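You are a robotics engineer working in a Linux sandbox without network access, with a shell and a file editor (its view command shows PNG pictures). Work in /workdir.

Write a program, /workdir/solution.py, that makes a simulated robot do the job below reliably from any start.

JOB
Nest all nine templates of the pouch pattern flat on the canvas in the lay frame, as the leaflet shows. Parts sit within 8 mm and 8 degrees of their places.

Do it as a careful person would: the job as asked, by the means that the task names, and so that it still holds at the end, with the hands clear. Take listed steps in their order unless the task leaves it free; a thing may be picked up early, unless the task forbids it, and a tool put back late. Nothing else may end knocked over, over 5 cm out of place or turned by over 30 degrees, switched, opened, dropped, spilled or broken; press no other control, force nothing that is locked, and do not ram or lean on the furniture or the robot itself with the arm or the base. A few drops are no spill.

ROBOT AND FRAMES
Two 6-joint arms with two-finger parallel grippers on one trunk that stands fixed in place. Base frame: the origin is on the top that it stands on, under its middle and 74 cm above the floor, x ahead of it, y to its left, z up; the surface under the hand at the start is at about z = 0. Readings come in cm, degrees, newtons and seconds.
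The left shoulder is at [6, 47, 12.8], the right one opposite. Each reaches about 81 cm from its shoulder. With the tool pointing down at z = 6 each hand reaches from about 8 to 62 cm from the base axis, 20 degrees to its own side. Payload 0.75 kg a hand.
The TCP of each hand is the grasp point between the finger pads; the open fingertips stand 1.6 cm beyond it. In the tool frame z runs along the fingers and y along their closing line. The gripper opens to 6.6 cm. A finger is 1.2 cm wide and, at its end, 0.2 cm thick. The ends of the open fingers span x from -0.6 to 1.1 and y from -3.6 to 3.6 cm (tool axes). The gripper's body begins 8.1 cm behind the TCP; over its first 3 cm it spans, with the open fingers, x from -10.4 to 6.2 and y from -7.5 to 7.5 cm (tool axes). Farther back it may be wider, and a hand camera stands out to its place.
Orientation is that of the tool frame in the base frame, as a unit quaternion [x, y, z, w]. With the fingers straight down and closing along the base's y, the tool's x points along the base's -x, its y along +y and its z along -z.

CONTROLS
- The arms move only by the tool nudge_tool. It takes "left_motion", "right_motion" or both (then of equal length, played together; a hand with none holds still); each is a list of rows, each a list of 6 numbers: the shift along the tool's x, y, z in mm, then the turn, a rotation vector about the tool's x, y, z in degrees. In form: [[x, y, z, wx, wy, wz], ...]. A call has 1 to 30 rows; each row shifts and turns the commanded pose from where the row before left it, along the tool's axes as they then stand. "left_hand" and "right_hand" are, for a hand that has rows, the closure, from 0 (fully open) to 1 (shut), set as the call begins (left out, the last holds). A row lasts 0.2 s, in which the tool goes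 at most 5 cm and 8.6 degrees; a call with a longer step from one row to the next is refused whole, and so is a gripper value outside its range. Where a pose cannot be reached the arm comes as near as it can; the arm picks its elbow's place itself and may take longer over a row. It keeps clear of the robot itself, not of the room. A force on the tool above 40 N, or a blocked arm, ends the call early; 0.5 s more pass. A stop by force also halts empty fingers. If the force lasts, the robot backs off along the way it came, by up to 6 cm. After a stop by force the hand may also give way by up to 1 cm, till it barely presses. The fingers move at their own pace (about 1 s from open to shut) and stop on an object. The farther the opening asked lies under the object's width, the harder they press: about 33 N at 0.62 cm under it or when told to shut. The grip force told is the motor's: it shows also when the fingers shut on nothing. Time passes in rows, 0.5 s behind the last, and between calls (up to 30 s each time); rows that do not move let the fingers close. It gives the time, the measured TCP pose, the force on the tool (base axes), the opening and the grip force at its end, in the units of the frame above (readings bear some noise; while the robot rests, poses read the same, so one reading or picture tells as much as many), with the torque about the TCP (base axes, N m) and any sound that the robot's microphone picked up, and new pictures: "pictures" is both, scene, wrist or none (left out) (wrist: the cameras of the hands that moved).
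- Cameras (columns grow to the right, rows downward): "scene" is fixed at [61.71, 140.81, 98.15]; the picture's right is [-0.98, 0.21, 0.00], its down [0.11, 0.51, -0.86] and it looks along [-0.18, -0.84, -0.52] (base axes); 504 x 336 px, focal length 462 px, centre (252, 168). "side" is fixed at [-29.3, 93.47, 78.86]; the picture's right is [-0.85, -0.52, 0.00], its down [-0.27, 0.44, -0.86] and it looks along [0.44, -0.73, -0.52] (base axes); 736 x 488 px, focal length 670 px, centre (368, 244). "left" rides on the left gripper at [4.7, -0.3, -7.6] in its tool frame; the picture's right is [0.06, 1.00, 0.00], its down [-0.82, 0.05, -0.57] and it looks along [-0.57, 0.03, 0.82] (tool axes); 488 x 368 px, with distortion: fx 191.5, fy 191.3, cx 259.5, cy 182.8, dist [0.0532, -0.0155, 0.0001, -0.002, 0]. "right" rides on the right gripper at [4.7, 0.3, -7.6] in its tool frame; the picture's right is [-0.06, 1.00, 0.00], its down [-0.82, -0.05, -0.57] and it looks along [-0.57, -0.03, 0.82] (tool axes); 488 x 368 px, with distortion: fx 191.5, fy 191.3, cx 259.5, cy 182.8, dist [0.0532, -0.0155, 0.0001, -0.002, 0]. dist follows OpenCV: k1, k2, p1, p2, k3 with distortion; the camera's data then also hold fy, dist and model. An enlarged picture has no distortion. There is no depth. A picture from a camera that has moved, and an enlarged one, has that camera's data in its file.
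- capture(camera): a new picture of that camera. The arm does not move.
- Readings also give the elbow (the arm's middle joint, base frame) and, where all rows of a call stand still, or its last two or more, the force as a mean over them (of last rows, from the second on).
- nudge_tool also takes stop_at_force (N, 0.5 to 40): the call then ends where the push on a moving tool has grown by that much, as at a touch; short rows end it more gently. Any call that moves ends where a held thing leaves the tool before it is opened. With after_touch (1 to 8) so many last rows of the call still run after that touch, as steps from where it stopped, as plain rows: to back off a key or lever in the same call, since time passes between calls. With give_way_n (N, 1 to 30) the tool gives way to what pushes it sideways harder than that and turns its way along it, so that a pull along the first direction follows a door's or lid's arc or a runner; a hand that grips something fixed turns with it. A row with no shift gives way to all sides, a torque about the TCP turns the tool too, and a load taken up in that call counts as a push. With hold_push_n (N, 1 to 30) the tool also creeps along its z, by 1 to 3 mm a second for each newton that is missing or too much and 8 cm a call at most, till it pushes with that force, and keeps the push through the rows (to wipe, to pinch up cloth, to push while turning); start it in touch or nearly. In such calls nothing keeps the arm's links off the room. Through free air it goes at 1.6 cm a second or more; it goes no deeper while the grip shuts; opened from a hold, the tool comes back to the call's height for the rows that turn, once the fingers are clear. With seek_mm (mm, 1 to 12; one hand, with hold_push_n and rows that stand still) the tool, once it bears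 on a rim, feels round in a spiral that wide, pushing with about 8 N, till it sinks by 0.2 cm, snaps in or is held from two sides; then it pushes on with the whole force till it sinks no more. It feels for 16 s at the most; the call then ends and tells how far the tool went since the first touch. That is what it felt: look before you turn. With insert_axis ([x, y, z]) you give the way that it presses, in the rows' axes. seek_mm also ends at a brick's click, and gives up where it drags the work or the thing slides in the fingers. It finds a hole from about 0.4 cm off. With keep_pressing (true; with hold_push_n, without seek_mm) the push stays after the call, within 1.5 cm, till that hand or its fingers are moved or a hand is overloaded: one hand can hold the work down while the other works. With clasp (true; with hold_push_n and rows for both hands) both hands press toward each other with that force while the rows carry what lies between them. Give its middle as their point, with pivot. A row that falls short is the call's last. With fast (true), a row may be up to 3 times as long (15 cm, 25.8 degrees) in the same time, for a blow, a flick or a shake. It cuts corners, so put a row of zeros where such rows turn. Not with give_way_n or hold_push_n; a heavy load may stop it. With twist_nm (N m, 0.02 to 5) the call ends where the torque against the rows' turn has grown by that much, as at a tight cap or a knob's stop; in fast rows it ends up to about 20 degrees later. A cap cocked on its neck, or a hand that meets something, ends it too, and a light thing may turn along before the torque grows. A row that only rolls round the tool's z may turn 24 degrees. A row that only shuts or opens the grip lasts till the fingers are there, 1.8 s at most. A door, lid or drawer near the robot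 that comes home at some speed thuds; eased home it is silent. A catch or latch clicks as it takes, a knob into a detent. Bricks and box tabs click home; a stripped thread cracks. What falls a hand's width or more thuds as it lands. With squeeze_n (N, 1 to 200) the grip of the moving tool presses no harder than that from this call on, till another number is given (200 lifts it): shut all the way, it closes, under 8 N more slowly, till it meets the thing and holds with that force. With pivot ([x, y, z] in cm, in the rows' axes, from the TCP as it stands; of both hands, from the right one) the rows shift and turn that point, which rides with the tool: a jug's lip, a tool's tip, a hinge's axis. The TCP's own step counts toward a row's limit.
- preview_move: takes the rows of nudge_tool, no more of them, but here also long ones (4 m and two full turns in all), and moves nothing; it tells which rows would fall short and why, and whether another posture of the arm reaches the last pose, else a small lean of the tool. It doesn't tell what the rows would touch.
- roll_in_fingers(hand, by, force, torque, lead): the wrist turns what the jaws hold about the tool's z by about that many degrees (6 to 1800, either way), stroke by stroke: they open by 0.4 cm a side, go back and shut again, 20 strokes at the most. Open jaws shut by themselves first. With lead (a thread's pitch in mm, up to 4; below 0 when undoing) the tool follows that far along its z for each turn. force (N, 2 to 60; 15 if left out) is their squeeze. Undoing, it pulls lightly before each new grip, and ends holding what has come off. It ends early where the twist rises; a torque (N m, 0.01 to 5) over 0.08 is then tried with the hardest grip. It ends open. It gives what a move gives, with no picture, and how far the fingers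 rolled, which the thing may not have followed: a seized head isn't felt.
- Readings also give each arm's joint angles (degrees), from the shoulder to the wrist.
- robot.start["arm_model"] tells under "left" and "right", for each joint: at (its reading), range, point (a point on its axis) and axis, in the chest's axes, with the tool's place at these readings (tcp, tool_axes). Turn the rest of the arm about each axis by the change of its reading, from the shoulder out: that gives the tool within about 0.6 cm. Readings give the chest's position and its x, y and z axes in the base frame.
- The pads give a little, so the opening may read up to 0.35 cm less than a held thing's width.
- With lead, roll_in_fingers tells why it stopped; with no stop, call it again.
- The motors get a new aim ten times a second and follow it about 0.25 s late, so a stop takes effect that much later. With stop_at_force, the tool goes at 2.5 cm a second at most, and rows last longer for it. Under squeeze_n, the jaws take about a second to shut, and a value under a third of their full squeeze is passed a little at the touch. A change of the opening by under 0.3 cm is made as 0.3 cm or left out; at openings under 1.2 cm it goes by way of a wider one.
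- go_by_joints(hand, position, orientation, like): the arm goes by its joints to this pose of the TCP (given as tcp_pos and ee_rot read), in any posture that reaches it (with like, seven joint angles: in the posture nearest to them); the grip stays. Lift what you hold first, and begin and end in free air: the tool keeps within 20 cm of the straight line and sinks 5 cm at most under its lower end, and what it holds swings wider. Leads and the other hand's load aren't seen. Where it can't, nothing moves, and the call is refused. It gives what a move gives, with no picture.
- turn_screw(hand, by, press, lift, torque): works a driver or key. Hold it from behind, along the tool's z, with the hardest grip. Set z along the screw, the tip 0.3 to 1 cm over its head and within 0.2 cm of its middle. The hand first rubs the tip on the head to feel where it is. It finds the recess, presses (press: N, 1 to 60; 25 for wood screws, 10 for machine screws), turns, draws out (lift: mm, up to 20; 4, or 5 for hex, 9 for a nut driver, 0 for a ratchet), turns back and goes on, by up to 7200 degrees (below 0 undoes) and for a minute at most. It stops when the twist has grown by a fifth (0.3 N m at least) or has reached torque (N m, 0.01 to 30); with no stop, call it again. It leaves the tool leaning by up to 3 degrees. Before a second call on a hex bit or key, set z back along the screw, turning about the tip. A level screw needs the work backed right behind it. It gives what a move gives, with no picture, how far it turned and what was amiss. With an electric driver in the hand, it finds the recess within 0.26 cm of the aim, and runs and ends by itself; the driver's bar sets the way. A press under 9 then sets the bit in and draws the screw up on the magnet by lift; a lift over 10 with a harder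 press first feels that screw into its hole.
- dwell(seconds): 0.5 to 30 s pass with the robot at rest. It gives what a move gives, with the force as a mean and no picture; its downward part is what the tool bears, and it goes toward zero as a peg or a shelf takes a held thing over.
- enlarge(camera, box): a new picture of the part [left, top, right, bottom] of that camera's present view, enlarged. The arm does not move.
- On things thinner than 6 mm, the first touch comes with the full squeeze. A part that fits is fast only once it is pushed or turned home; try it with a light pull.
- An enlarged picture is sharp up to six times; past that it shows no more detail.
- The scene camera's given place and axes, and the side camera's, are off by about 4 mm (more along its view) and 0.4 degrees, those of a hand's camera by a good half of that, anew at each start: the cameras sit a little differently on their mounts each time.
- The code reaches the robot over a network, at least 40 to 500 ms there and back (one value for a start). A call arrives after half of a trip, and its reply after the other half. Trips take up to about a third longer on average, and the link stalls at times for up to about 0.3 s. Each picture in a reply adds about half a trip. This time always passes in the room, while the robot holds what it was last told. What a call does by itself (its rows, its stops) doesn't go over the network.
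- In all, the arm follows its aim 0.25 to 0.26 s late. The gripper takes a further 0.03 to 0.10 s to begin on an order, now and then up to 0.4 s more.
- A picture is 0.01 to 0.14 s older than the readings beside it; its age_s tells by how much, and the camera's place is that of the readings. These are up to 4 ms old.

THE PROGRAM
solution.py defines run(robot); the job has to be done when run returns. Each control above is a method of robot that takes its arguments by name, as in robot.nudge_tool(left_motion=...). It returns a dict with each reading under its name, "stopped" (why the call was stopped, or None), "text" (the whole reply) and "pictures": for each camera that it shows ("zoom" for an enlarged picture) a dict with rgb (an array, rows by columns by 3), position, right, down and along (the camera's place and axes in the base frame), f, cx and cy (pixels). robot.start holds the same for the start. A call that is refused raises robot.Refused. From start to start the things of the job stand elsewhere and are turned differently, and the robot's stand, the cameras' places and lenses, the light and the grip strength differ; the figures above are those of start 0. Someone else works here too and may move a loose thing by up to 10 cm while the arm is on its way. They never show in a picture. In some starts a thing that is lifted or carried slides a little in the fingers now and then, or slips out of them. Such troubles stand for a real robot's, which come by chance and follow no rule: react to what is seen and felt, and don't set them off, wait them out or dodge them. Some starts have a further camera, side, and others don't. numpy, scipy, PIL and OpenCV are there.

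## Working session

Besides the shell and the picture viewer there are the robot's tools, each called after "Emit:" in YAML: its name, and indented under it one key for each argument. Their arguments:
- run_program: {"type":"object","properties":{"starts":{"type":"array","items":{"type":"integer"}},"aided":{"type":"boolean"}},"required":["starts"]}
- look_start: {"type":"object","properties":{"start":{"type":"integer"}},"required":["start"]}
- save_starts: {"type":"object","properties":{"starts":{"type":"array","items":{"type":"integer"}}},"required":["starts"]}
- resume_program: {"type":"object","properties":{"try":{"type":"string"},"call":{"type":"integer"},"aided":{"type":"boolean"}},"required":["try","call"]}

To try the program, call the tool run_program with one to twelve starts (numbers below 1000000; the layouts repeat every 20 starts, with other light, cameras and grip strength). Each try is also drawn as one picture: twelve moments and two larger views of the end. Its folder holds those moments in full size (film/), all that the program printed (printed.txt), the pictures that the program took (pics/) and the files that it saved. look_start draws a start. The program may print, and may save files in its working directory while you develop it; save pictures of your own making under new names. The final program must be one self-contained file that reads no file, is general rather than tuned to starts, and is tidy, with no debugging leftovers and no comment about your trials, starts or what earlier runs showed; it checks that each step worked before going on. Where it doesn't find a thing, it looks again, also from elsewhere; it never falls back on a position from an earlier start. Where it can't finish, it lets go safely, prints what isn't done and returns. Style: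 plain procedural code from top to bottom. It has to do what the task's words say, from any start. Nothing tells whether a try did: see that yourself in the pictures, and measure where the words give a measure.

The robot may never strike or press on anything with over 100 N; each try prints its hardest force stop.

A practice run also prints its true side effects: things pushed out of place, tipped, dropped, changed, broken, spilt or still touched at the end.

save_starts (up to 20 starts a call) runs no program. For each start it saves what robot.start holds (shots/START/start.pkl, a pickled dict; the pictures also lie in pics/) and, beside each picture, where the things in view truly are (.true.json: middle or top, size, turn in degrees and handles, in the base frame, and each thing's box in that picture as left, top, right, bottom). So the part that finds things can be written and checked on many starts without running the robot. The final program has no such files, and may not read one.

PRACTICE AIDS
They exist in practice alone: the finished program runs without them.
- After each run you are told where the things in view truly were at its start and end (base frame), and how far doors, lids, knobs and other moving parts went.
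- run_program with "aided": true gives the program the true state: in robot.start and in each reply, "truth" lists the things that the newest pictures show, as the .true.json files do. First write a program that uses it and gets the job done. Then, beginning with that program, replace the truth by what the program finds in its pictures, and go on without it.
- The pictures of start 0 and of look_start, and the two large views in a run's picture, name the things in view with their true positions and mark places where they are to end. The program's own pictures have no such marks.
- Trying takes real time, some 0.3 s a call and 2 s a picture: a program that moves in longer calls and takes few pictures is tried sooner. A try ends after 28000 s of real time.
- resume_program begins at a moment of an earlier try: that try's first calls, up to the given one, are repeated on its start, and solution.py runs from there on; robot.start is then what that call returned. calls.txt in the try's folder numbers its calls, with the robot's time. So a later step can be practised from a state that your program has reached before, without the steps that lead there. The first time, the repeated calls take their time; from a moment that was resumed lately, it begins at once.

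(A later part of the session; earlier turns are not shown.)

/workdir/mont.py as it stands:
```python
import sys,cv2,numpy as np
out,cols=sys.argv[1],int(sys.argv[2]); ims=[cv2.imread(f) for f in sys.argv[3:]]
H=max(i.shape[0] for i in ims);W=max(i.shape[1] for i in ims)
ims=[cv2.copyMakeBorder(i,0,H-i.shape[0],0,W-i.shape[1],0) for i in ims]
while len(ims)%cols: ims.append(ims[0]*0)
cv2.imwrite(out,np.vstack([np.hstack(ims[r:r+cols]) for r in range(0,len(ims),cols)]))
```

Emit:
run_program:
  starts: [1,2,3,5,8,10,12,13,15,16,18,19]

```text
start 1: the program ran to its end; ended at 27 s after 21 calls; force stops 0; side effects: none; picture: runs/007_start1/film.png
truly, at the start (base frame, cm): lay frame middle [28.2, 4.4, 1.0], turned -169.0 degrees; gusset template middle [33.5, 50.2, 2.1], turned -8.0 degrees; tab template middle [24.7, -34.8, 2.1], turned 1.0 degrees; side template middle [38.4, -35.4, 2.1], turned -89.0 degrees; face panel template middle [41.6, 38.0, 2.1], turned 82.0 degrees; body panel template middle [45.8, -24.6, 2.1], turned -89.0 degrees; side template middle [24.9, -26.3, 2.1], turned 171.0 degrees; flap template middle [30.8, 39.5, 2.1], turned 82.0 degrees; sole panel template middle [34.7, -24.6, 2.1], turned -89.0 degrees; pocket template middle [20.7, 44.1, 2.1], turned -25.0 degrees; pouch fittings board middle [36.2, -28.3, 0.6], turned -89.0 degrees; pouch leaflet middle [62.2, 7.1, 13.3], turned -91.0 degrees; pouch parts board middle [32.4, 42.8, 0.6], turned -98.0 degrees
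truly, at the end (base frame, cm): lay frame middle [28.2, 4.4, 1.0], turned -169.0 degrees; gusset template middle [33.5, 50.2, 2.1], turned -8.0 degrees; tab template middle [24.7, -34.8, 2.1], turned 1.0 degrees; side template middle [38.4, -35.4, 2.1], turned -89.0 degrees; face panel template middle [41.6, 38.0, 2.1], turned 82.0 degrees; body panel template middle [45.8, -24.6, 2.1], turned -89.0 degrees; side template middle [24.9, -26.3, 2.1], turned 171.0 degrees; flap template middle [30.8, 39.5, 2.1], turned 82.0 degrees; sole panel template middle [34.7, -24.6, 2.1], turned -89.0 degrees; pocket template middle [20.7, 44.1, 2.1], turned -25.0 degrees; pouch parts board middle [32.4, 42.8, 0.6], turned -98.0 degrees; pouch fittings board middle [36.2, -28.3, 0.6], turned -89.0 degrees
left t 3.4 cmd [37. 44. 30.] err [ 0.22 -0.06 -0.26] dq [-0.6  0.5 -0.1  1.1 -0.3 -0.4] F [5.3, -1.3, 2.8] q [  9.  -7.  85.  -5. 103. -82.] None 6.6
right t 7.0 cmd [ 37. -37.  30.] err [-0.32  0.11 -0.04] dq [ 0.2 -0.3  0.4  0.3  0.1  0.2] F [-4.0, -1.4, -4.8] q [ 21.  -4.  81.  -5. 105. -70.] None 6.6
left t 9.4 cmd [37. 28. 30.] err [ 0.03  0.35 -0.11] dq [-0.7 -0.5  0.9  0.4 -0.7 -0.9] F [-4.2, 3.4, -3.1] q [ 34.   4.  71.  -4. 108. -57.] None 6.6
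left t 11.6 cmd [33. 12. 25.] err [0.3  0.24 0.45] dq [-0.3 -0.2 -0.4 -0.3  0.1 -0.4] F [-0.6, 0.1, 2.1] q [ 49.  10.  74.   8.  87. -41.] None 6.6
left t 15.0 cmd [37. 44. 30.] err [ 0.32  0.07 -0.12] dq [-0.9  0.6 -0.4  1.1 -0.3 -0.6] F [5.8, -1.9, 3.3] q [  9.  -7.  85.  -5. 103. -82.] None 6.6
right t 17.3 cmd [ 37. -21.  30.] err [-0.04 -0.15  0.  ] dq [-0.1  0.1  0.1  0.   0.3 -0.2] F [-4.7, -5.8, -5.2] q [ 42.  14.  57.  -4. 112. -50.] None 6.6
right t 19.2 cmd [33. -8. 25.] err [ 0.27 -0.03  0.45] dq [-0.1  0.3 -1.2 -0.3  0.6 -0.2] F [1.1, 0.8, 2.4] q [ 52.  17.  64.   7.  90. -37.] None 6.6
right t 23.0 cmd [42. -4. 22.] err [ 0.21 -0.36 -0.02] dq [-0.4 -0.   0.2 -0.1  0.2 -0.4] F [-3.9, -6.8, -3.1] q [ 56.  37.  38. -16.  93.  53.] None 6.6
right t 26.9 cmd [ 37. -37.  30.] err [ 0.2   0.22 -0.04] dq [ 0.1  0.6 -0.6  0.2  0.1  0.4] F [4.6, 2.8, 3.1] q [ 21.  -4.  81.  -5. 105. -70.] None 6.6

start 2: the program ran to its end; ended at 26 s after 21 calls; force stops 0; side effects: none; picture: runs/007_start2/film.png
truly, at the start (base frame, cm): lay frame middle [38.0, 7.7, 1.0], turned -91.0 degrees; gusset template middle [39.3, 49.9, 2.1], turned 1.0 degrees; tab template middle [23.7, -32.4, 2.1], turned -145.0 degrees; side template middle [35.3, -32.1, 2.1], turned -85.0 degrees; face panel template middle [49.1, 39.1, 2.1], turned 91.0 degrees; body panel template middle [42.1, -21.0, 2.1], turned -85.0 degrees; side template middle [21.4, -21.4, 2.1], turned 1.0 degrees; flap template middle [38.2, 38.9, 2.1], turned 91.0 degrees; sole panel template middle [31.0, -21.5, 2.1], turned -85.0 degrees; pocket template middle [27.9, 41.8, 2.1], turned 174.0 degrees; pouch fittings board middle [32.7, -25.2, 0.6], turned -85.0 degrees; pouch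 leaflet middle [61.3, 4.3, 13.3], turned -90.0 degrees; pouch parts board middle [39.4, 42.4, 0.6], turned -89.0 degrees
truly, at the end (base frame, cm): lay frame middle [38.0, 7.7, 1.0], turned -91.0 degrees; gusset template middle [39.3, 49.9, 2.1], turned 1.0 degrees; tab template middle [23.7, -32.4, 2.1], turned -145.0 degrees; side template middle [35.3, -32.1, 2.1], turned -85.0 degrees; face panel template middle [49.1, 39.1, 2.1], turned 91.0 degrees; body panel template middle [42.1, -21.0, 2.1], turned -85.0 degrees; side template middle [21.4, -21.4, 2.1], turned 1.0 degrees; flap template middle [38.2, 38.9, 2.1], turned 91.0 degrees; sole panel template middle [31.0, -21.5, 2.1], turned -85.0 degrees; pocket template middle [27.9, 41.8, 2.1], turned 174.0 degrees; pouch parts board middle [39.4, 42.4, 0.6], turned -89.0 degrees; pouch fittings board middle [32.7, -25.2, 0.6], turned -85.0 degrees
left t 3.4 cmd [37. 44. 30.] err [-0.13 -0.43 -0.7 ] dq [ 0.1 -0.1  1.4  1.2 -1.   0.5] F [5.2, -2.0, 2.1] q [  9.  -7.  85.  -5. 103. -82.] None 6.6
right t 7.0 cmd [ 37. -37.  30.] err [-0.12  0.09 -0.52] dq [-0.1  0.2  0.7  0.5 -0.3  0. ] F [1.1, 0.6, -2.8] q [ 21.  -4.  81.  -5. 105. -70.] None 6.6
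left t 9.2 cmd [37. 28. 30.] err [-0.33  0.24  0.04] dq [-0.3 -0.7  1.   0.6 -0.3 -0.2] F [-4.2, 3.0, -4.1] q [ 34.   4.  71.  -4. 108. -57.] None 6.6
left t 11.2 cmd [33. 12. 25.] err [-0.01  0.4   0.69] dq [-0.3 -0.9  0.1 -0.2  0.2 -0.1] F [0.3, 0.6, 2.2] q [ 49.  10.  74.   8.  87. -41.] None 6.6
left t 14.4 cmd [37. 44. 30.] err [ 0.2  -0.29 -0.35] dq [-0.2  0.5  0.1  1.1 -0.5  0.1] F [4.7, -1.7, 2.0] q [  9.  -7.  85.  -5. 103. -82.] None 6.6
right t 16.5 cmd [ 37. -21.  30.] err [-0.18  0.    0.16] dq [ 0.2 -0.2  0.1 -0.1  0.1 -0. ] F [-4.9, -4.6, -3.8] q [ 42.  14.  57.  -4. 112. -50.] None 6.6
right t 18.4 cmd [33. -8. 25.] err [ 0.43 -0.45  0.66] dq [-0.5 -0.1 -1.1 -0.4  0.9 -0.7] F [0.2, -0.9, 2.2] q [ 52.  17.  64.   7.  90. -37.] None 6.6
right t 22.1 cmd [42. -4. 22.] err [ 0.24 -0.11  0.05] dq [-0.3  0.9 -1.7 -0.1  1.1 -0.9] F [-4.4, -8.0, -4.1] q [ 56.  37.  38. -16.  93.  53.] None 6.6
right t 25.8 cmd [ 37. -37.  30.] err [ 0.27 -0.03 -0.39] dq [-0.4  0.5  0.1  0.3 -0.5  0. ] F [3.8, 3.2, 2.0] q [ 21.  -4.  81.  -5. 105. -70.] None 6.6

start 3: the program ran to its end; ended at 35 s after 21 calls; force stops 0; side effects: none; picture: runs/007_start3/film.png
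truly, at the start (base frame, cm): lay frame middle [28.2, 9.5, 1.0], turned 165.0 degrees; gusset template middle [33.8, 50.0, 2.1], turned -6.0 degrees; tab template middle [28.3, -36.7, 2.1], turned 4.0 degrees; side template middle [41.9, -36.6, 2.1], turned -86.0 degrees; face panel template middle [42.3, 38.1, 2.1], turned 84.0 degrees; body panel template middle [48.8, -25.5, 2.1], turned -86.0 degrees; side template middle [27.3, -25.8, 2.1], turned 4.0 degrees; flap template middle [31.4, 39.2, 2.1], turned 84.0 degrees; sole panel template middle [37.7, -26.0, 2.1], turned -86.0 degrees; pocket template middle [21.3, 37.2, 2.1], turned -55.0 degrees; pouch fittings board middle [39.4, -29.6, 0.6], turned -86.0 degrees; pouch leaflet middle [61.4, 10.7, 13.3], turned -89.0 degrees; pouch parts board middle [33.0, 42.6, 0.6], turned -96.0 degrees
truly, at the end (base frame, cm): lay frame middle [28.2, 9.5, 1.0], turned 165.0 degrees; gusset template middle [33.8, 50.0, 2.1], turned -6.0 degrees; tab template middle [28.3, -36.7, 2.1], turned 4.0 degrees; side template middle [41.9, -36.6, 2.1], turned -86.0 degrees; face panel template middle [42.3, 38.1, 2.1], turned 84.0 degrees; body panel template middle [48.8, -25.5, 2.1], turned -86.0 degrees; side template middle [27.3, -25.8, 2.1], turned 4.0 degrees; flap template middle [31.4, 39.2, 2.1], turned 84.0 degrees; sole panel template middle [37.7, -26.0, 2.1], turned -86.0 degrees; pocket template middle [21.3, 37.2, 2.1], turned -55.0 degrees; pouch parts board middle [33.0, 42.6, 0.6], turned -96.0 degrees; pouch fittings board middle [39.4, -29.6, 0.6], turned -86.0 degrees
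left t 3.8 cmd [37. 44. 30.] err [ 0.33 -0.13 -0.34] dq [-0.5  0.8 -0.2  1.  -0.4 -0. ] F [3.7, -1.7, 3.0] q [  9.  -7.  85.  -5. 103. -82.] None 6.61
right t 7.7 cmd [ 37. -37.  30.] err [ 0.16  0.1  -0.32] dq [-0.2  0.4  0.1  0.6 -0.3  0. ] F [4.6, 2.2, 2.1] q [ 21.  -4.  81.  -5. 105. -70.] None 6.61
left t 11.7 cmd [37. 28. 30.] err [-0.05  0.23  0.08] dq [-0.5 -0.1  0.1  0.4  0.1 -0.3] F [-3.3, 2.5, -2.9] q [ 34.   4.  71.  -4. 108. -57.] None 6.61
left t 14.6 cmd [33. 12. 25.] err [0.11 0.02 0.34] dq [-0.1  0.1 -0.6 -0.1  0.3 -0.3] F [0.3, 0.5, 1.4] q [ 49.  10.  74.   8.  87. -41.] None 6.61
left t 19.1 cmd [37. 44. 30.] err [ 0.14 -0.03 -0.38] dq [-0.8  0.2  0.5  1.3 -0.8 -0.6] F [4.9, -0.6, 3.6] q [  9.  -7.  85.  -5. 103. -82.] None 6.61
right t 22.6 cmd [ 37. -21.  30.] err [-0.01 -0.15 -0.11] dq [-0.2 -0.   0.4  0.1 -0.  -0.1] F [-3.8, -4.7, -4.6] q [ 42.  14.  57.  -4. 112. -50.] None 6.61
right t 25.3 cmd [33. -8. 25.] err [0.11 0.03 0.45] dq [-0.   0.2 -1.1 -0.2  0.4 -0.4] F [0.2, 0.1, 2.4] q [ 52.  17.  64.   7.  90. -37.] None 6.61
right t 30.3 cmd [42. -4. 22.] err [ 0.11 -0.19 -0.02] dq [-0.4  0.5 -0.8  0.4  0.8 -0.8] F [-4.6, -8.7, -3.7] q [ 56.  37.  38. -16.  93.  53.] None 6.61
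right t 34.8 cmd [ 37. -37.  30.] err [ 0.28  0.22 -0.17] dq [-0.1  0.7 -0.5  0.4 -0.1  0.2] F [4.5, 2.0, 2.8] q [ 21.  -4.  81.  -5. 105. -70.] None 6.61

start 5: the program ran to its end; ended at 30 s after 21 calls; force stops 0; side effects: none; picture: runs/007_start5/film.png
truly, at the start (base frame, cm): lay frame middle [34.3, 3.2, 1.0], turned 170.0 degrees; gusset template middle [33.2, 41.0, 2.1], turned 12.0 degrees; tab template middle [26.1, -40.2, 2.1], turned 16.0 degrees; side template middle [39.4, -37.4, 2.1], turned -74.0 degrees; face panel template middle [44.9, 32.2, 2.1], turned 102.0 degrees; body panel template middle [43.9, -25.1, 2.1], turned -74.0 degrees; side template middle [22.9, -29.8, 2.1], turned 16.0 degrees; flap template middle [34.2, 30.0, 2.1], turned 102.0 degrees; sole panel template middle [33.2, -27.8, 2.1], turned -74.0 degrees; pocket template middle [24.6, 28.1, 2.1], turned 12.0 degrees; pouch fittings board middle [35.6, -31.1, 0.6], turned -74.0 degrees; pouch parts board middle [34.7, 33.7, 0.6], turned -78.0 degrees; pouch leaflet middle [66.5, -3.6, 13.3], turned -93.0 degrees
truly, at the end (base frame, cm): lay frame middle [34.3, 3.2, 1.0], turned 170.0 degrees; gusset template middle [33.2, 41.0, 2.1], turned 12.0 degrees; tab template middle [26.1, -40.2, 2.1], turned 16.0 degrees; side template middle [39.4, -37.4, 2.1], turned -74.0 degrees; face panel template middle [44.9, 32.2, 2.1], turned 102.0 degrees; body panel template middle [43.9, -25.1, 2.1], turned -74.0 degrees; side template middle [22.9, -29.8, 2.1], turned 16.0 degrees; flap template middle [34.2, 30.0, 2.1], turned 102.0 degrees; sole panel template middle [33.2, -27.8, 2.1], turned -74.0 degrees; pocket template middle [24.6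, 28.1, 2.1], turned 12.0 degrees; pouch fittings board middle [35.6, -31.1, 0.6], turned -74.0 degrees; pouch parts board middle [34.7, 33.7, 0.6], turned -78.0 degrees
left t 3.7 cmd [37. 44. 30.] err [ 0.05  0.12 -0.09] dq [-0.9  0.2  0.   1.1 -0.1 -0.8] F [5.0, -2.3, 2.5] q [  9.  -7.  85.  -5. 103. -82.] None 6.6
right t 7.4 cmd [ 37. -37.  30.] err [ 0.12  0.24 -0.21] dq [ 0.1  0.4 -0.1  0.4 -0.3  0. ] F [4.6, 1.6, 3.3] q [ 21.  -4.  81.  -5. 105. -70.] None 6.6
left t 10.4 cmd [37. 28. 30.] err [-0.3   0.46  0.25] dq [-0.6 -0.9  0.8  0.4  0.  -0.8] F [-4.0, 2.8, -3.8] q [ 34.   4.  71.  -4. 108. -57.] None 6.6
left t 12.8 cmd [33. 12. 25.] err [-0.2   0.15  0.79] dq [ 0.2 -0.8 -0.2 -0.3  0.2  0.1] F [0.6, -1.4, 2.2] q [ 49.  10.  74.   8.  87. -41.] None 6.6
left t 16.5 cmd [37. 44. 30.] err [ 0.25 -0.04 -0.3 ] dq [-0.8  0.5  0.   1.3 -0.5 -0.6] F [4.4, -1.7, 3.1] q [  9.  -7.  85.  -5. 103. -82.] None 6.6
right t 19.2 cmd [ 37. -21.  30.] err [-0.11 -0.15  0.06] dq [-0.1 -0.3  0.4  0.1 -0.  -0.1] F [-4.8, -3.7, -4.0] q [ 42.  14.  57.  -4. 112. -50.] None 6.6
right t 21.5 cmd [33. -8. 25.] err [ 0.14 -0.08  0.56] dq [-0.   0.2 -1.2 -0.4  0.8  0.1] F [-0.6, -0.2, 1.9] q [ 52.  17.  64.   7.  90. -37.] None 6.6
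right t 25.8 cmd [42. -4. 22.] err [ 0.26 -0.33 -0.08] dq [-0.5  0.5 -0.8 -0.   0.8 -0.7] F [-5.4, -8.8, -4.2] q [ 56.  37.  38. -16.  93.  53.] None 6.6
right t 29.8 cmd [ 37. -37.  30.] err [ 0.1   0.23 -0.25] dq [-0.   0.3  0.1  0.6 -0.5  0.3] F [4.2, 3.0, 2.0] q [ 21.  -4.  81.  -5. 105. -70.] None 6.6

start 8: the program ran to its end; ended at 29 s after 21 calls; force stops 0; side effects: none; picture: runs/007_start8/film.png
truly, at the start (base frame, cm): lay frame middle [39.7, -5.5, 1.0], turned -86.0 degrees; gusset template middle [32.1, 37.2, 2.1], turned 4.0 degrees; tab template middle [31.0, -45.3, 2.1], turned 109.0 degrees; side template middle [48.1, -46.1, 2.1], turned 77.0 degrees; face panel template middle [42.5, 27.0, 2.1], turned 94.0 degrees; body panel template middle [48.0, -35.3, 2.1], turned -93.0 degrees; side template middle [26.6, -33.0, 2.1], turned -3.0 degrees; flap template middle [31.7, 26.2, 2.1], turned 94.0 degrees; sole panel template middle [36.9, -34.4, 2.1], turned -93.0 degrees; pocket template middle [21.9, 25.5, 2.1], turned 4.0 degrees; pouch fittings board middle [38.2, -38.3, 0.6], turned -93.0 degrees; pouch parts board middle [32.6, 29.8, 0.6], turned -86.0 degrees
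truly, at the end (base frame, cm): lay frame middle [39.7, -5.5, 1.0], turned -86.0 degrees; gusset template middle [32.1, 37.2, 2.1], turned 4.0 degrees; tab template middle [31.0, -45.3, 2.1], turned 109.0 degrees; side template middle [48.1, -46.1, 2.1], turned 77.0 degrees; face panel template middle [42.5, 27.0, 2.1], turned 94.0 degrees; body panel template middle [48.0, -35.3, 2.1], turned -93.0 degrees; side template middle [26.6, -33.0, 2.1], turned -3.0 degrees; flap template middle [31.7, 26.2, 2.1], turned 94.0 degrees; sole panel template middle [36.9, -34.4, 2.1], turned -93.0 degrees; pocket template middle [21.9, 25.5, 2.1], turned 4.0 degrees; pouch fittings board middle [38.2, -38.3, 0.6], turned -93.0 degrees; pouch parts board middle [32.6, 29.8, 0.6], turned -86.0 degrees
left t 3.7 cmd [37. 44. 30.] err [ 0.32  0.06 -0.14] dq [-0.1  0.7 -0.5 -0.2 -0.1  0.3] F [3.9, -0.5, 1.7] q [  9.  -7.  85.  -5. 103. -82.] None 6.6
right t 7.3 cmd [ 37. -37.  30.] err [-0.27  0.11 -0.07] dq [ 0.3 -0.3  0.4  0.1  0.   0.3] F [-4.0, -1.5, -3.9] q [ 21.  -4.  81.  -5. 105. -70.] None 6.6
left t 10.1 cmd [37. 28. 30.] err [-0.07  0.13 -0.11] dq [ 0.2  0.1  0.3 -0.7  0.  -0.3] F [-4.3, 3.5, -3.4] q [ 34.   4.  71.  -4. 108. -57.] None 6.6
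left t 12.4 cmd [33. 12. 25.] err [0.12 0.   0.07] dq [ 0.3  0.5 -0.8 -1.   0.7 -0.1] F [1.2, -0.1, 3.2] q [ 49.  10.  74.   8.  87. -41.] None 6.6
left t 15.9 cmd [37. 44. 30.] err [ 0.3  -0.31 -0.05] dq [ 0.5  0.8 -0.7 -0.1  0.1  0.2] F [5.2, -0.5, 3.4] q [  9.  -7.  85.  -5. 103. -82.] None 6.6
right t 18.5 cmd [ 37. -21.  30.] err [ 0.06 -0.16 -0.1 ] dq [-0.1  0.2  0.1 -0.4  0.2 -0.2] F [-4.7, -5.2, -4.9] q [ 42.  14.  57.  -4. 112. -50.] None 6.6
right t 20.6 cmd [33. -8. 25.] err [ 0.22 -0.06  0.37] dq [ 0.1  0.2 -1.  -0.9  0.5 -0.1] F [1.7, 0.3, 3.0] q [ 52.  17.  64.   7.  90. -37.] None 6.6
right t 24.7 cmd [42. -4. 22.] err [ 0.19 -0.33 -0.28] dq [-0.3  0.3  0.1 -0.1  0.3 -0.6] F [-3.8, -6.7, -2.8] q [ 56.  37.  38. -16.  93.  53.] None 6.6
right t 28.6 cmd [ 37. -37.  30.] err [ 0.19  0.32 -0.29] dq [ 0.6  0.7 -0.2 -0.3 -0.2  0.6] F [5.6, 2.0, 2.8] q [ 21.  -4.  81.  -5. 105. -70.] None 6.6

start 10: the program ran to its end; ended at 34 s after 21 calls; force stops 0; side effects: none; picture: runs/007_start10/film.png
truly, at the start (base frame, cm): lay frame middle [42.3, 1.7, 1.0], turned -95.0 degrees; gusset template middle [36.4, 45.4, 2.1], turned -7.0 degrees; tab template middle [26.6, -38.4, 2.1], turned -138.0 degrees; side template middle [38.7, -37.0, 2.1], turned -86.0 degrees; face panel template middle [44.7, 33.3, 2.1], turned 83.0 degrees; body panel template middle [45.5, -25.8, 2.1], turned -86.0 degrees; side template middle [24.0, -26.2, 2.1], turned 4.0 degrees; flap template middle [33.9, 34.6, 2.1], turned 83.0 degrees; sole panel template middle [34.5, -26.3, 2.1], turned -86.0 degrees; pocket template middle [23.5, 32.3, 2.1], turned 166.0 degrees; pouch fittings board middle [36.2, -30.0, 0.6], turned -86.0 degrees; pouch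 parts board middle [35.5, 37.9, 0.6], turned -97.0 degrees
truly, at the end (base frame, cm): lay frame middle [42.3, 1.7, 1.0], turned -95.0 degrees; gusset template middle [36.4, 45.4, 2.1], turned -7.0 degrees; tab template middle [26.6, -38.4, 2.1], turned -138.0 degrees; side template middle [38.7, -37.0, 2.1], turned -86.0 degrees; face panel template middle [44.7, 33.3, 2.1], turned 83.0 degrees; body panel template middle [45.5, -25.8, 2.1], turned -86.0 degrees; side template middle [24.0, -26.2, 2.1], turned 4.0 degrees; flap template middle [33.9, 34.6, 2.1], turned 83.0 degrees; sole panel template middle [34.5, -26.3, 2.1], turned -86.0 degrees; pocket template middle [23.5, 32.3, 2.1], turned 166.0 degrees; pouch parts board middle [35.5, 37.9, 0.6], turned -97.0 degrees; pouch fittings board middle [36.2, -30.0, 0.6], turned -86.0 degrees
left t 3.7 cmd [37. 44. 30.] err [ 0.14 -0.01 -0.48] dq [ 0.4  0.6  0.3 -0.7 -0.2  0.6] F [1.7, -0.7, 0.3] q [  9.  -7.  85.  -5. 103. -82.] None 6.6
right t 7.6 cmd [ 37. -37.  30.] err [-0.08  0.21 -0.63] dq [ 0.2  0.5  0.6  0.4 -0.1  0. ] F [-0.5, 0.5, -3.2] q [ 21.  -4.  81.  -5. 105. -70.] None 6.6
left t 11.5 cmd [37. 28. 30.] err [-0.13  0.2  -0.42] dq [ 0.4 -0.2  1.2 -0.9 -0.5  0. ] F [-4.4, 3.9, -4.1] q [ 34.   4.  71.  -4. 108. -57.] None 6.6
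left t 14.3 cmd [33. 12. 25.] err [ 0.15  0.15 -0.22] dq [ 0.3  0.2  0.2 -1.4 -0.1 -0.1] F [1.2, -0.9, 2.2] q [ 49.  10.  74.   8.  87. -41.] None 6.6
left t 18.6 cmd [37. 44. 30.] err [ 0.34 -0.26 -0.19] dq [ 0.8  0.9 -0.5 -0.7 -0.1  0.6] F [4.6, -0.3, 1.8] q [  9.  -7.  85.  -5. 103. -82.] None 6.6
right t 21.9 cmd [ 37. -21.  30.] err [ 0.08 -0.23 -0.04] dq [-0.3 -0.   0.2 -0.1  0.1 -0.4] F [-5.4, -4.9, -5.6] q [ 42.  14.  57.  -4. 112. -50.] None 6.6
right t 24.5 cmd [33. -8. 25.] err [ 0.22 -0.11  0.37] dq [-0.   0.2 -1.  -0.7  0.5 -0.2] F [-0.2, -1.8, 0.3] q [ 52.  17.  64.   7.  90. -37.] None 6.6
right t 29.4 cmd [42. -4. 22.] err [ 0.2  -0.26 -0.04] dq [-0.4  0.5 -0.8 -0.   0.8 -0.4] F [-5.5, -8.9, -3.1] q [ 56.  37.  38. -16.  93.  53.] None 6.6
right t 33.9 cmd [ 37. -37.  30.] err [ 0.14  0.17 -0.04] dq [ 0.1  0.5 -0.5  0.2  0.   0.2] F [5.0, 1.9, 2.1] q [ 21.  -4.  81.  -5. 105. -70.] None 6.6

start 12: the program ran to its end; ended at 30 s after 21 calls; force stops 0; side effects: none; picture: runs/007_start12/film.png
truly, at the start (base frame, cm): lay frame middle [29.2, 6.9, 1.0], turned 111.0 degrees; gusset template middle [33.6, 50.2, 2.1], turned -9.0 degrees; tab template middle [21.0, -36.2, 2.1], turned -179.0 degrees; side template middle [33.5, -35.9, 2.1], turned -86.0 degrees; face panel template middle [41.4, 37.8, 2.1], turned 81.0 degrees; body panel template middle [40.4, -24.8, 2.1], turned -86.0 degrees; side template middle [18.9, -25.2, 2.1], turned 4.0 degrees; flap template middle [30.7, 39.6, 2.1], turned 81.0 degrees; sole panel template middle [29.3, -25.3, 2.1], turned -86.0 degrees; pocket template middle [20.6, 43.9, 2.1], turned -90.0 degrees; pouch fittings board middle [31.0, -29.0, 0.6], turned -86.0 degrees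; pouch leaflet middle [61.1, 3.6, 13.3], turned -88.0 degrees; pouch parts board middle [32.4, 42.8, 0.6], turned -99.0 degrees
truly, at the end (base frame, cm): lay frame middle [29.2, 6.9, 1.0], turned 111.0 degrees; gusset template middle [33.6, 50.2, 2.1], turned -9.0 degrees; tab template middle [21.0, -36.2, 2.1], turned -179.0 degrees; side template middle [33.5, -35.9, 2.1], turned -86.0 degrees; face panel template middle [41.4, 37.8, 2.1], turned 81.0 degrees; body panel template middle [40.4, -24.8, 2.1], turned -86.0 degrees; side template middle [18.9, -25.2, 2.1], turned 4.0 degrees; flap template middle [30.7, 39.6, 2.1], turned 81.0 degrees; sole panel template middle [29.3, -25.3, 2.1], turned -86.0 degrees; pocket template middle [20.6, 43.9, 2.1], turned -90.0 degrees; pouch parts board middle [32.4, 42.8, 0.6], turned -99.0 degrees; pouch fittings board middle [31.0, -29.0, 0.6], turned -86.0 degrees
left t 3.7 cmd [37. 44. 30.] err [ 0.11 -0.09 -0.41] dq [-0.5  0.3  0.4  1.1 -0.5 -0. ] F [5.0, -0.8, 3.4] q [  9.  -7.  85.  -5. 103. -82.] None 6.6
right t 7.4 cmd [ 37. -37.  30.] err [-0.01  0.08 -0.39] dq [-0.1  0.1  0.6  0.3 -0.5  0.1] F [3.3, 2.6, 1.2] q [ 21.  -4.  81.  -5. 105. -70.] None 6.6
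left t 10.5 cmd [37. 28. 30.] err [-0.1   0.38 -0.15] dq [-0.6 -0.6  1.2  0.4 -0.6 -0.6] F [-4.1, 3.2, -3.8] q [ 34.   4.  71.  -4. 108. -57.] None 6.6
left t 13.0 cmd [33. 12. 25.] err [0.02 0.19 0.38] dq [-0.1 -0.6  0.2 -0.2 -0.2 -0.1] F [0.6, -0.4, 2.4] q [ 49.  10.  74.   8.  87. -41.] None 6.6
left t 16.7 cmd [37. 44. 30.] err [ 0.13 -0.01 -0.33] dq [-0.9  0.2  0.4  1.3 -0.8 -0.5] F [3.9, -2.5, 3.2] q [  9.  -7.  85.  -5. 103. -82.] None 6.6
right t 19.5 cmd [ 37. -21.  30.] err [-0.03 -0.3   0.07] dq [-0.2 -0.4  0.5 -0.3 -0.1 -0.6] F [-4.1, -3.7, -4.4] q [ 42.  14.  57.  -4. 112. -50.] None 6.6
right t 21.7 cmd [33. -8. 25.] err [0.02 0.01 0.58] dq [ 0.3  0.2 -1.4 -0.6  0.9  0. ] F [1.0, 0.9, 2.1] q [ 52.  17.  64.   7.  90. -37.] None 6.6
right t 26.1 cmd [42. -4. 22.] err [ 0.09 -0.22 -0.02] dq [-0.2  0.1 -0.  -0.1  0.3 -0.3] F [-5.7, -7.5, -3.0] q [ 56.  37.  38. -16.  93.  53.] None 6.6
right t 30.1 cmd [ 37. -37.  30.] err [ 0.24  0.15 -0.15] dq [-0.1  0.6 -0.4  0.3 -0.2  0.1] F [4.4, 1.6, 3.1] q [ 21.  -4.  81.  -5. 105. -70.] None 6.6

start 13: the program ran to its end; ended at 27 s after 21 calls; force stops 0; side effects: none; picture: runs/007_start13/film.png
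truly, at the start (base frame, cm): lay frame middle [35.5, 1.9, 1.0], turned 38.0 degrees; gusset template middle [34.4, 44.4, 2.1], turned -1.0 degrees; tab template middle [31.6, -39.2, 2.1], turned -7.0 degrees; side template middle [44.9, -41.9, 2.1], turned -97.0 degrees; face panel template middle [43.8, 33.2, 2.1], turned 89.0 degrees; body panel template middle [53.9, -32.4, 2.1], turned -97.0 degrees; side template middle [32.8, -28.4, 2.1], turned -7.0 degrees; flap template middle [32.9, 33.5, 2.1], turned 89.0 degrees; sole panel template middle [43.0, -30.6, 2.1], turned -97.0 degrees; pocket template middle [23.1, 33.7, 2.1], turned -1.0 degrees; pouch fittings board middle [43.9, -34.6, 0.6], turned -97.0 degrees; pouch leaflet middle [67.7, 5.1, 13.3], turned -90.0 degrees; pouch parts board middle [34.2, 37.0, 0.6], turned -91.0 degrees
truly, at the end (base frame, cm): lay frame middle [35.5, 1.9, 1.0], turned 38.0 degrees; gusset template middle [34.4, 44.4, 2.1], turned -1.0 degrees; tab template middle [31.6, -39.2, 2.1], turned -7.0 degrees; side template middle [44.9, -41.9, 2.1], turned -97.0 degrees; face panel template middle [43.8, 33.2, 2.1], turned 89.0 degrees; body panel template middle [53.9, -32.4, 2.1], turned -97.0 degrees; side template middle [32.8, -28.4, 2.1], turned -7.0 degrees; flap template middle [32.9, 33.5, 2.1], turned 89.0 degrees; sole panel template middle [43.0, -30.6, 2.1], turned -97.0 degrees; pocket template middle [23.1, 33.7, 2.1], turned -1.0 degrees; pouch parts board middle [34.2, 37.0, 0.6], turned -91.0 degrees; pouch fittings board middle [43.9, -34.6, 0.6], turned -97.0 degrees
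left t 3.8 cmd [37. 44. 30.] err [ 0.2  -0.05 -0.45] dq [-0.7  0.6  0.2  1.3 -0.4 -0.5] F [4.4, -1.6, 2.0] q [  9.  -7.  85.  -5. 103. -82.] None 6.6
right t 7.4 cmd [ 37. -37.  30.] err [-0.15  0.14 -0.18] dq [ 0.2 -0.1  0.5  0.3 -0.2  0.3] F [-2.3, 0.0, -2.3] q [ 21.  -4.  81.  -5. 105. -70.] None 6.6
left t 9.8 cmd [37. 28. 30.] err [-0.09  0.42  0.01] dq [-0.8 -0.6  0.8  0.7 -0.4 -0.9] F [-4.7, 2.9, -3.6] q [ 34.   4.  71.  -4. 108. -57.] None 6.6
left t 11.9 cmd [33. 12. 25.] err [0.11 0.3  0.5 ] dq [-0.4 -0.4 -0.3  0.1  0.4 -0.4] F [-0.6, 1.1, 1.3] q [ 49.  10.  74.   8.  87. -41.] None 6.6
left t 15.1 cmd [37. 44. 30.] err [ 0.23 -0.04 -0.41] dq [-0.9  0.6  0.1  1.5 -0.4 -0.9] F [4.9, -0.7, 2.5] q [  9.  -7.  85.  -5. 103. -82.] None 6.6
right t 17.4 cmd [ 37. -21.  30.] err [-0.01 -0.14 -0.11] dq [-0.1 -0.2  0.7 -0.1 -0.3 -0.2] F [-5.8, -5.2, -4.7] q [ 42.  14.  57.  -4. 112. -50.] None 6.6
right t 19.3 cmd [33. -8. 25.] err [ 0.21 -0.09  0.38] dq [-0.   0.3 -1.1 -0.5  0.7 -0.2] F [0.6, 0.5, 3.1] q [ 52.  17.  64.   7.  90. -37.] None 6.6
right t 23.1 cmd [42. -4. 22.] err [ 0.2  -0.18 -0.18] dq [-0.3  0.7 -0.9 -0.1  0.8 -0.3] F [-4.4, -7.6, -3.5] q [ 56.  37.  38. -16.  93.  53.] None 6.6
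right t 26.9 cmd [ 37. -37.  30.] err [ 0.22  0.29 -0.18] dq [ 0.2  0.9 -0.7  0.2  0.1  0.3] F [4.9, 2.2, 2.8] q [ 21.  -4.  81.  -5. 105. -70.] None 6.6

start 15: the program ran to its end; ended at 29 s after 21 calls; force stops 0; side effects: none; picture: runs/007_start15/film.png
truly, at the start (base frame, cm): lay frame middle [35.3, -3.6, 1.0], turned -105.0 degrees; gusset template middle [41.7, 41.4, 2.1], turned 14.0 degrees; tab template middle [26.1, -42.0, 2.1], turned 0.0 degrees; side template middle [39.7, -42.9, 2.1], turned -90.0 degrees; face panel template middle [53.8, 33.0, 2.1], turned 104.0 degrees; body panel template middle [47.4, -32.3, 2.1], turned -90.0 degrees; side template middle [25.9, -31.1, 2.1], turned 0.0 degrees; flap template middle [43.2, 30.4, 2.1], turned 104.0 degrees; sole panel template middle [36.3, -32.0, 2.1], turned -90.0 degrees; pocket template middle [33.6, 28.1, 2.1], turned 14.0 degrees; pouch fittings board middle [37.7, -35.8, 0.6], turned -90.0 degrees; pouch leaflet middle [66.0, -5.6, 13.3], turned -88.0 degrees; pouch parts board middle [43.5, 34.1, 0.6], turned -76.0 degrees
truly, at the end (base frame, cm): lay frame middle [35.3, -3.6, 1.0], turned -105.0 degrees; gusset template middle [41.7, 41.4, 2.1], turned 14.0 degrees; tab template middle [26.1, -42.0, 2.1], turned 0.0 degrees; side template middle [39.7, -42.9, 2.1], turned -90.0 degrees; face panel template middle [53.8, 33.0, 2.1], turned 104.0 degrees; body panel template middle [47.4, -32.3, 2.1], turned -90.0 degrees; side template middle [25.9, -31.1, 2.1], turned 0.0 degrees; flap template middle [43.2, 30.4, 2.1], turned 104.0 degrees; sole panel template middle [36.3, -32.0, 2.1], turned -90.0 degrees; pocket template middle [33.6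, 28.1, 2.1], turned 14.0 degrees; pouch fittings board middle [37.7, -35.8, 0.6], turned -90.0 degrees; pouch parts board middle [43.5, 34.1, 0.6], turned -76.0 degrees
left t 3.7 cmd [37. 44. 30.] err [ 0.2  -0.05 -0.24] dq [-0.8  0.5 -0.1  1.3 -0.2 -0.4] F [4.9, -1.1, 2.5] q [  9.  -7.  85.  -5. 103. -82.] None 6.6
right t 7.3 cmd [ 37. -37.  30.] err [-0.24  0.15 -0.07] dq [ 0.2  0.   0.1  0.3  0.3 -0.1] F [-4.5, -0.8, -4.6] q [ 21.  -4.  81.  -5. 105. -70.] None 6.6
left t 10.1 cmd [37. 28. 30.] err [-0.21  0.31  0.14] dq [-0.6 -0.7  0.7  0.6 -0.2 -0.5] F [-3.8, 3.9, -3.7] q [ 34.   4.  71.  -4. 108. -57.] None 6.6
left t 12.5 cmd [33. 12. 25.] err [0.08 0.24 0.47] dq [-0.3 -0.4 -0.2  0.   0.1 -0.3] F [-0.6, 0.2, 0.3] q [ 49.  10.  74.   8.  87. -41.] None 6.6
left t 16.1 cmd [37. 44. 30.] err [ 0.14  0.05 -0.25] dq [-0.9  0.3  0.1  1.2 -0.4 -0.5] F [4.9, -0.3, 2.4] q [  9.  -7.  85.  -5. 103. -82.] None 6.6
right t 18.6 cmd [ 37. -21.  30.] err [ 0.   -0.08 -0.15] dq [-0.  -0.   0.4 -0.1 -0.1 -0.3] F [-4.7, -4.2, -5.1] q [ 42.  14.  57.  -4. 112. -50.] None 6.6
right t 20.7 cmd [33. -8. 25.] err [ 0.17 -0.04  0.4 ] dq [ 0.1  0.3 -1.2 -0.6  0.6 -0.3] F [0.1, 0.9, 2.9] q [ 52.  17.  64.   7.  90. -37.] None 6.6
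right t 24.9 cmd [42. -4. 22.] err [ 0.15 -0.17 -0.29] dq [-0.2  0.8 -0.7 -0.3  0.7 -0.7] F [-5.9, -9.2, -4.8] q [ 56.  37.  38. -16.  93.  53.] None 6.6
right t 28.9 cmd [ 37. -37.  30.] err [ 0.19  0.16 -0.17] dq [ 0.1  0.6 -0.4  0.1  0.   0.1] F [4.2, 2.0, 3.1] q [ 21.  -4.  81.  -5. 105. -70.] None 6.6

start 16: the program ran to its end; ended at 31 s after 21 calls; force stops 0; side effects: none; picture: runs/007_start16/film.png
truly, at the start (base frame, cm): lay frame middle [28.5, 6.8, 1.0], turned 150.0 degrees; gusset template middle [37.9, 50.7, 2.1], turned 4.0 degrees; tab template middle [20.7, -35.6, 2.1], turned 71.0 degrees; side template middle [35.6, -35.6, 2.1], turned -84.0 degrees; face panel template middle [48.4, 40.5, 2.1], turned 94.0 degrees; body panel template middle [42.1, -24.2, 2.1], turned -84.0 degrees; side template middle [20.6, -25.4, 2.1], turned 6.0 degrees; flap template middle [37.5, 39.7, 2.1], turned 94.0 degrees; sole panel template middle [31.0, -25.1, 2.1], turned -84.0 degrees; pocket template middle [26.5, 36.8, 2.1], turned -48.0 degrees; pouch fittings board middle [32.8, -28.8, 0.6], turned -84.0 degrees; pouch leaflet middle [60.6, 8.4, 13.3], turned -90.0 degrees; pouch parts board middle [38.4, 43.3, 0.6], turned -86.0 degrees
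truly, at the end (base frame, cm): lay frame middle [28.5, 6.8, 1.0], turned 150.0 degrees; gusset template middle [37.9, 50.7, 2.1], turned 4.0 degrees; tab template middle [20.7, -35.6, 2.1], turned 71.0 degrees; side template middle [35.6, -35.6, 2.1], turned -84.0 degrees; face panel template middle [48.4, 40.5, 2.1], turned 94.0 degrees; body panel template middle [42.1, -24.2, 2.1], turned -84.0 degrees; side template middle [20.6, -25.4, 2.1], turned 6.0 degrees; flap template middle [37.5, 39.7, 2.1], turned 94.0 degrees; sole panel template middle [31.0, -25.1, 2.1], turned -84.0 degrees; pocket template middle [26.5, 36.8, 2.1], turned -48.0 degrees; pouch parts board middle [38.4, 43.3, 0.6], turned -86.0 degrees; pouch fittings board middle [32.8, -28.8, 0.6], turned -84.0 degrees
left t 3.5 cmd [37. 44. 30.] err [ 0.12  0.04 -0.44] dq [-0.9  0.3  0.5  1.2 -0.5 -0.2] F [3.9, -1.3, 1.2] q [  9.  -7.  85.  -5. 103. -82.] None 6.59
right t 7.3 cmd [ 37. -37.  30.] err [-0.03  0.14 -0.56] dq [-0.   0.5  0.5  0.5  0.   0.3] F [0.7, 0.0, -2.0] q [ 21.  -4.  81.  -5. 105. -70.] None 6.59
left t 10.5 cmd [37. 28. 30.] err [-0.07  0.41 -0.02] dq [-0.8 -0.7  1.1  0.6 -0.8 -0.8] F [-3.9, 2.0, -3.8] q [ 34.   4.  71.  -4. 108. -57.] None 6.59
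left t 13.0 cmd [33. 12. 25.] err [0.03 0.22 0.5 ] dq [-0.1 -0.6  0.1 -0.3 -0.2 -0.1] F [0.2, 1.0, 0.9] q [ 49.  10.  74.   8.  87. -41.] None 6.59
left t 17.0 cmd [37. 44. 30.] err [-0.12  0.02 -0.33] dq [-0.7 -0.   0.6  1.1 -0.3 -0.5] F [1.7, -0.2, 1.5] q [  9.  -7.  85.  -5. 103. -82.] None 6.59
right t 19.8 cmd [ 37. -21.  30.] err [-0.17 -0.38  0.23] dq [-0.3 -0.5  0.5  0.2  0.3 -0.4] F [-4.6, -5.0, -3.4] q [ 42.  14.  57.  -4. 112. -50.] None 6.59
right t 22.1 cmd [33. -8. 25.] err [ 0.05 -0.33  0.31] dq [-0.2 -0.6  0.4 -0.2 -0.1 -0.2] F [0.2, -0.1, 2.8] q [ 52.  17.  64.   7.  90. -37.] None 6.59
right t 26.6 cmd [42. -4. 22.] err [ 0.22 -0.23  0.05] dq [-0.5  0.7 -1.4  0.3  1.1 -0.8] F [-4.5, -8.5, -3.9] q [ 56.  37.  38. -16.  93.  53.] None 6.59
right t 30.8 cmd [ 37. -37.  30.] err [ 0.25  0.37 -0.41] dq [ 0.2  0.9 -0.3  0.5 -0.2  0.5] F [4.7, 3.2, 2.7] q [ 21.  -4.  81.  -5. 105. -70.] None 6.59

start 18: the program ran to its end; ended at 32 s after 21 calls; force stops 0; side effects: none; picture: runs/007_start18/film.png
truly, at the start (base frame, cm): lay frame middle [33.8, 3.6, 1.0], turned -147.0 degrees; gusset template middle [35.0, 44.5, 2.1], turned -5.0 degrees; tab template middle [28.0, -39.3, 2.1], turned -60.0 degrees; side template middle [40.3, -38.4, 2.1], turned -81.0 degrees; face panel template middle [43.7, 32.7, 2.1], turned 85.0 degrees; body panel template middle [46.3, -26.7, 2.1], turned -81.0 degrees; side template middle [24.9, -28.8, 2.1], turned 9.0 degrees; flap template middle [32.9, 33.7, 2.1], turned 85.0 degrees; sole panel template middle [35.3, -28.1, 2.1], turned -81.0 degrees; pocket template middle [23.1, 31.4, 2.1], turned -33.0 degrees; pouch fittings board middle [37.2, -31.7, 0.6], turned -81.0 degrees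; pouch leaflet middle [67.8, 3.5, 13.3], turned -90.0 degrees; pouch parts board middle [34.4, 37.1, 0.6], turned -95.0 degrees
truly, at the end (base frame, cm): lay frame middle [33.8, 3.6, 1.0], turned -147.0 degrees; gusset template middle [35.0, 44.5, 2.1], turned -5.0 degrees; tab template middle [28.0, -39.3, 2.1], turned -60.0 degrees; side template middle [40.3, -38.4, 2.1], turned -81.0 degrees; face panel template middle [43.7, 32.7, 2.1], turned 85.0 degrees; body panel template middle [46.3, -26.7, 2.1], turned -81.0 degrees; side template middle [24.9, -28.8, 2.1], turned 9.0 degrees; flap template middle [32.9, 33.7, 2.1], turned 85.0 degrees; sole panel template middle [35.3, -28.1, 2.1], turned -81.0 degrees; pocket template middle [23.1, 31.4, 2.1], turned -33.0 degrees; pouch fittings board middle [37.2, -31.7, 0.6], turned -81.0 degrees; pouch parts board middle [34.4, 37.1, 0.6], turned -95.0 degrees
left t 3.5 cmd [37. 44. 30.] err [ 0.18  0.07 -0.33] dq [-0.9  0.4  0.2  1.1 -0.4 -0.5] F [5.0, -0.6, 3.1] q [  9.  -7.  85.  -5. 103. -82.] None 6.61
right t 7.3 cmd [ 37. -37.  30.] err [-0.05  0.16 -0.42] dq [ 0.3  0.2  0.6  0.  -0.4  0.5] F [0.7, 1.8, -0.9] q [ 21.  -4.  81.  -5. 105. -70.] None 6.61
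left t 10.9 cmd [37. 28. 30.] err [-0.2   0.4   0.02] dq [-0.6 -0.8  1.1  0.5 -0.5 -0.7] F [-4.2, 3.1, -3.4] q [ 34.   4.  71.  -4. 108. -57.] None 6.61
left t 13.5 cmd [33. 12. 25.] err [0.08 0.27 0.45] dq [-0.3 -0.5 -0.  -0.1  0.1 -0.7] F [1.1, -0.4, 2.3] q [ 49.  10.  74.   8.  87. -41.] None 6.61
left t 17.6 cmd [37. 44. 30.] err [ 0.25 -0.06 -0.31] dq [-0.7  0.6  0.   1.2 -0.4 -0.3] F [4.1, -1.0, 3.4] q [  9.  -7.  85.  -5. 103. -82.] None 6.61
right t 20.6 cmd [ 37. -21.  30.] err [-0.1  -0.2  -0.12] dq [-0.  -0.4  1.1 -0.3 -0.5 -0. ] F [-4.4, -4.9, -3.9] q [ 42.  14.  57.  -4. 112. -50.] None 6.61
right t 23.0 cmd [33. -8. 25.] err [ 0.02 -0.18  0.36] dq [ 0.2 -0.4 -0.1 -0.8  0.1  0. ] F [0.8, 0.4, 1.5] q [ 52.  17.  64.   7.  90. -37.] None 6.61
right t 27.7 cmd [42. -4. 22.] err [ 0.16 -0.29 -0.1 ] dq [-0.2  0.1  0.2 -0.4  0.1 -0.3] F [-5.1, -8.8, -3.5] q [ 56.  37.  38. -16.  93.  53.] None 6.61
right t 31.9 cmd [ 37. -37.  30.] err [ 0.12  0.16 -0.07] dq [ 0.2  0.2 -0.1  0.  -0.4  0.2] F [4.7, 2.9, 2.6] q [ 21.  -4.  81.  -5. 105. -70.] None 6.61

start 19: the program ran to its end; ended at 28 s after 21 calls; force stops 0; side effects: none; picture: runs/007_start19/film.png
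truly, at the start (base frame, cm): lay frame middle [26.2, 8.5, 1.0], turned 10.0 degrees; gusset template middle [34.5, 48.3, 2.1], turned -4.0 degrees; tab template middle [19.7, -33.4, 2.1], turned -106.0 degrees; side template middle [29.7, -36.4, 2.1], turned -99.0 degrees; face panel template middle [43.5, 36.7, 2.1], turned 86.0 degrees; body panel template middle [39.0, -27.2, 2.1], turned -99.0 degrees; side template middle [18.0, -22.4, 2.1], turned -9.0 degrees; flap template middle [32.6, 37.4, 2.1], turned 86.0 degrees; sole panel template middle [28.1, -25.0, 2.1], turned -99.0 degrees; pocket template middle [22.8, 38.0, 2.1], turned -4.0 degrees; pouch fittings board middle [28.9, -29.0, 0.6], turned -99.0 degrees; pouch leaflet middle [60.8, 4.7, 13.3], turned -92.0 degrees; pouch parts board middle [34.0, 40.8, 0.6], turned -94.0 degrees
truly, at the end (base frame, cm): lay frame middle [26.2, 8.5, 1.0], turned 10.0 degrees; gusset template middle [34.5, 48.3, 2.1], turned -4.0 degrees; tab template middle [19.7, -33.4, 2.1], turned -106.0 degrees; side template middle [29.7, -36.4, 2.1], turned -99.0 degrees; face panel template middle [43.5, 36.7, 2.1], turned 86.0 degrees; body panel template middle [39.0, -27.2, 2.1], turned -99.0 degrees; side template middle [18.0, -22.4, 2.1], turned -9.0 degrees; flap template middle [32.6, 37.4, 2.1], turned 86.0 degrees; sole panel template middle [28.1, -25.0, 2.1], turned -99.0 degrees; pocket template middle [22.8, 38.0, 2.1], turned -4.0 degrees; pouch parts board middle [34.0, 40.8, 0.6], turned -94.0 degrees; pouch fittings board middle [28.9, -29.0, 0.6], turned -99.0 degrees
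left t 3.6 cmd [37. 44. 30.] err [ 0.13 -0.11 -0.19] dq [-0.6  0.5 -0.3  1.2 -0.  -0.3] F [5.1, -1.4, 2.8] q [  9.  -7.  85.  -5. 103. -82.] None 6.61
right t 7.3 cmd [ 37. -37.  30.] err [ 0.18  0.18 -0.35] dq [-0.2  0.6  0.   0.6 -0.4  0.1] F [5.3, 1.4, 3.0] q [ 21.  -4.  81.  -5. 105. -70.] None 6.61
left t 10.0 cmd [37. 28. 30.] err [-0.08  0.31  0.06] dq [-0.6 -0.5  0.6  0.5 -0.3 -0.6] F [-4.0, 3.9, -4.5] q [ 34.   4.  71.  -4. 108. -57.] None 6.61
left t 12.2 cmd [33. 12. 25.] err [0.05 0.08 0.57] dq [ 0.  -0.4 -0.4 -0.3  0.1 -0.1] F [1.2, -0.9, 2.6] q [ 49.  10.  74.   8.  87. -41.] None 6.61
left t 15.7 cmd [37. 44. 30.] err [ 0.14 -0.02 -0.24] dq [-0.8  0.3  0.1  1.2 -0.4 -0.4] F [4.7, -1.6, 2.8] q [  9.  -7.  85.  -5. 103. -82.] None 6.61
right t 18.1 cmd [ 37. -21.  30.] err [ 0.02 -0.27  0.05] dq [-0.3 -0.2  0.4  0.1 -0.  -0.1] F [-5.2, -4.5, -4.3] q [ 42.  14.  57.  -4. 112. -50.] None 6.61
right t 20.2 cmd [33. -8. 25.] err [ 0.25 -0.16  0.5 ] dq [-0.3 -0.  -0.8 -0.1  0.4 -0.4] F [1.0, -0.2, 2.5] q [ 52.  17.  64.   7.  90. -37.] None 6.61
right t 24.2 cmd [42. -4. 22.] err [ 0.19 -0.24 -0.01] dq [-0.4  0.3 -0.5  0.3  0.5 -0.3] F [-5.1, -9.5, -4.2] q [ 56.  37.  38. -16.  93.  53.] None 6.61
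right t 28.1 cmd [ 37. -37.  30.] err [ 0.2   0.21 -0.31] dq [-0.1  0.5 -0.1  0.5 -0.4  0. ] F [4.4, 1.4, 2.2] q [ 21.  -4.  81.  -5. 105. -70.] None 6.61
```

```bash
ls /workdir/runs
```

```text
003_start0
004_start0
005_start0
006_start0
007_start1
007_start10
007_start12
007_start13
007_start15
007_start16
007_start18
007_start19
007_start2
007_start3
007_start5
007_start8
```

```bash
cd /workdir; S="1 2 3 5 8 10 12 13"; python mont.py tmp/m.png 4 $(for s in $S; do echo runs/007_start$s/z_left_b1.png runs/007_start$s/z_right_b1.png; done); python mont.py tmp/s.png 4 $(for s in 15 16 18 19; do echo runs/007_start$s/z_{left_b0,left_fr,right_fr,leaf}.png; done)
```

```text
(no output)
```

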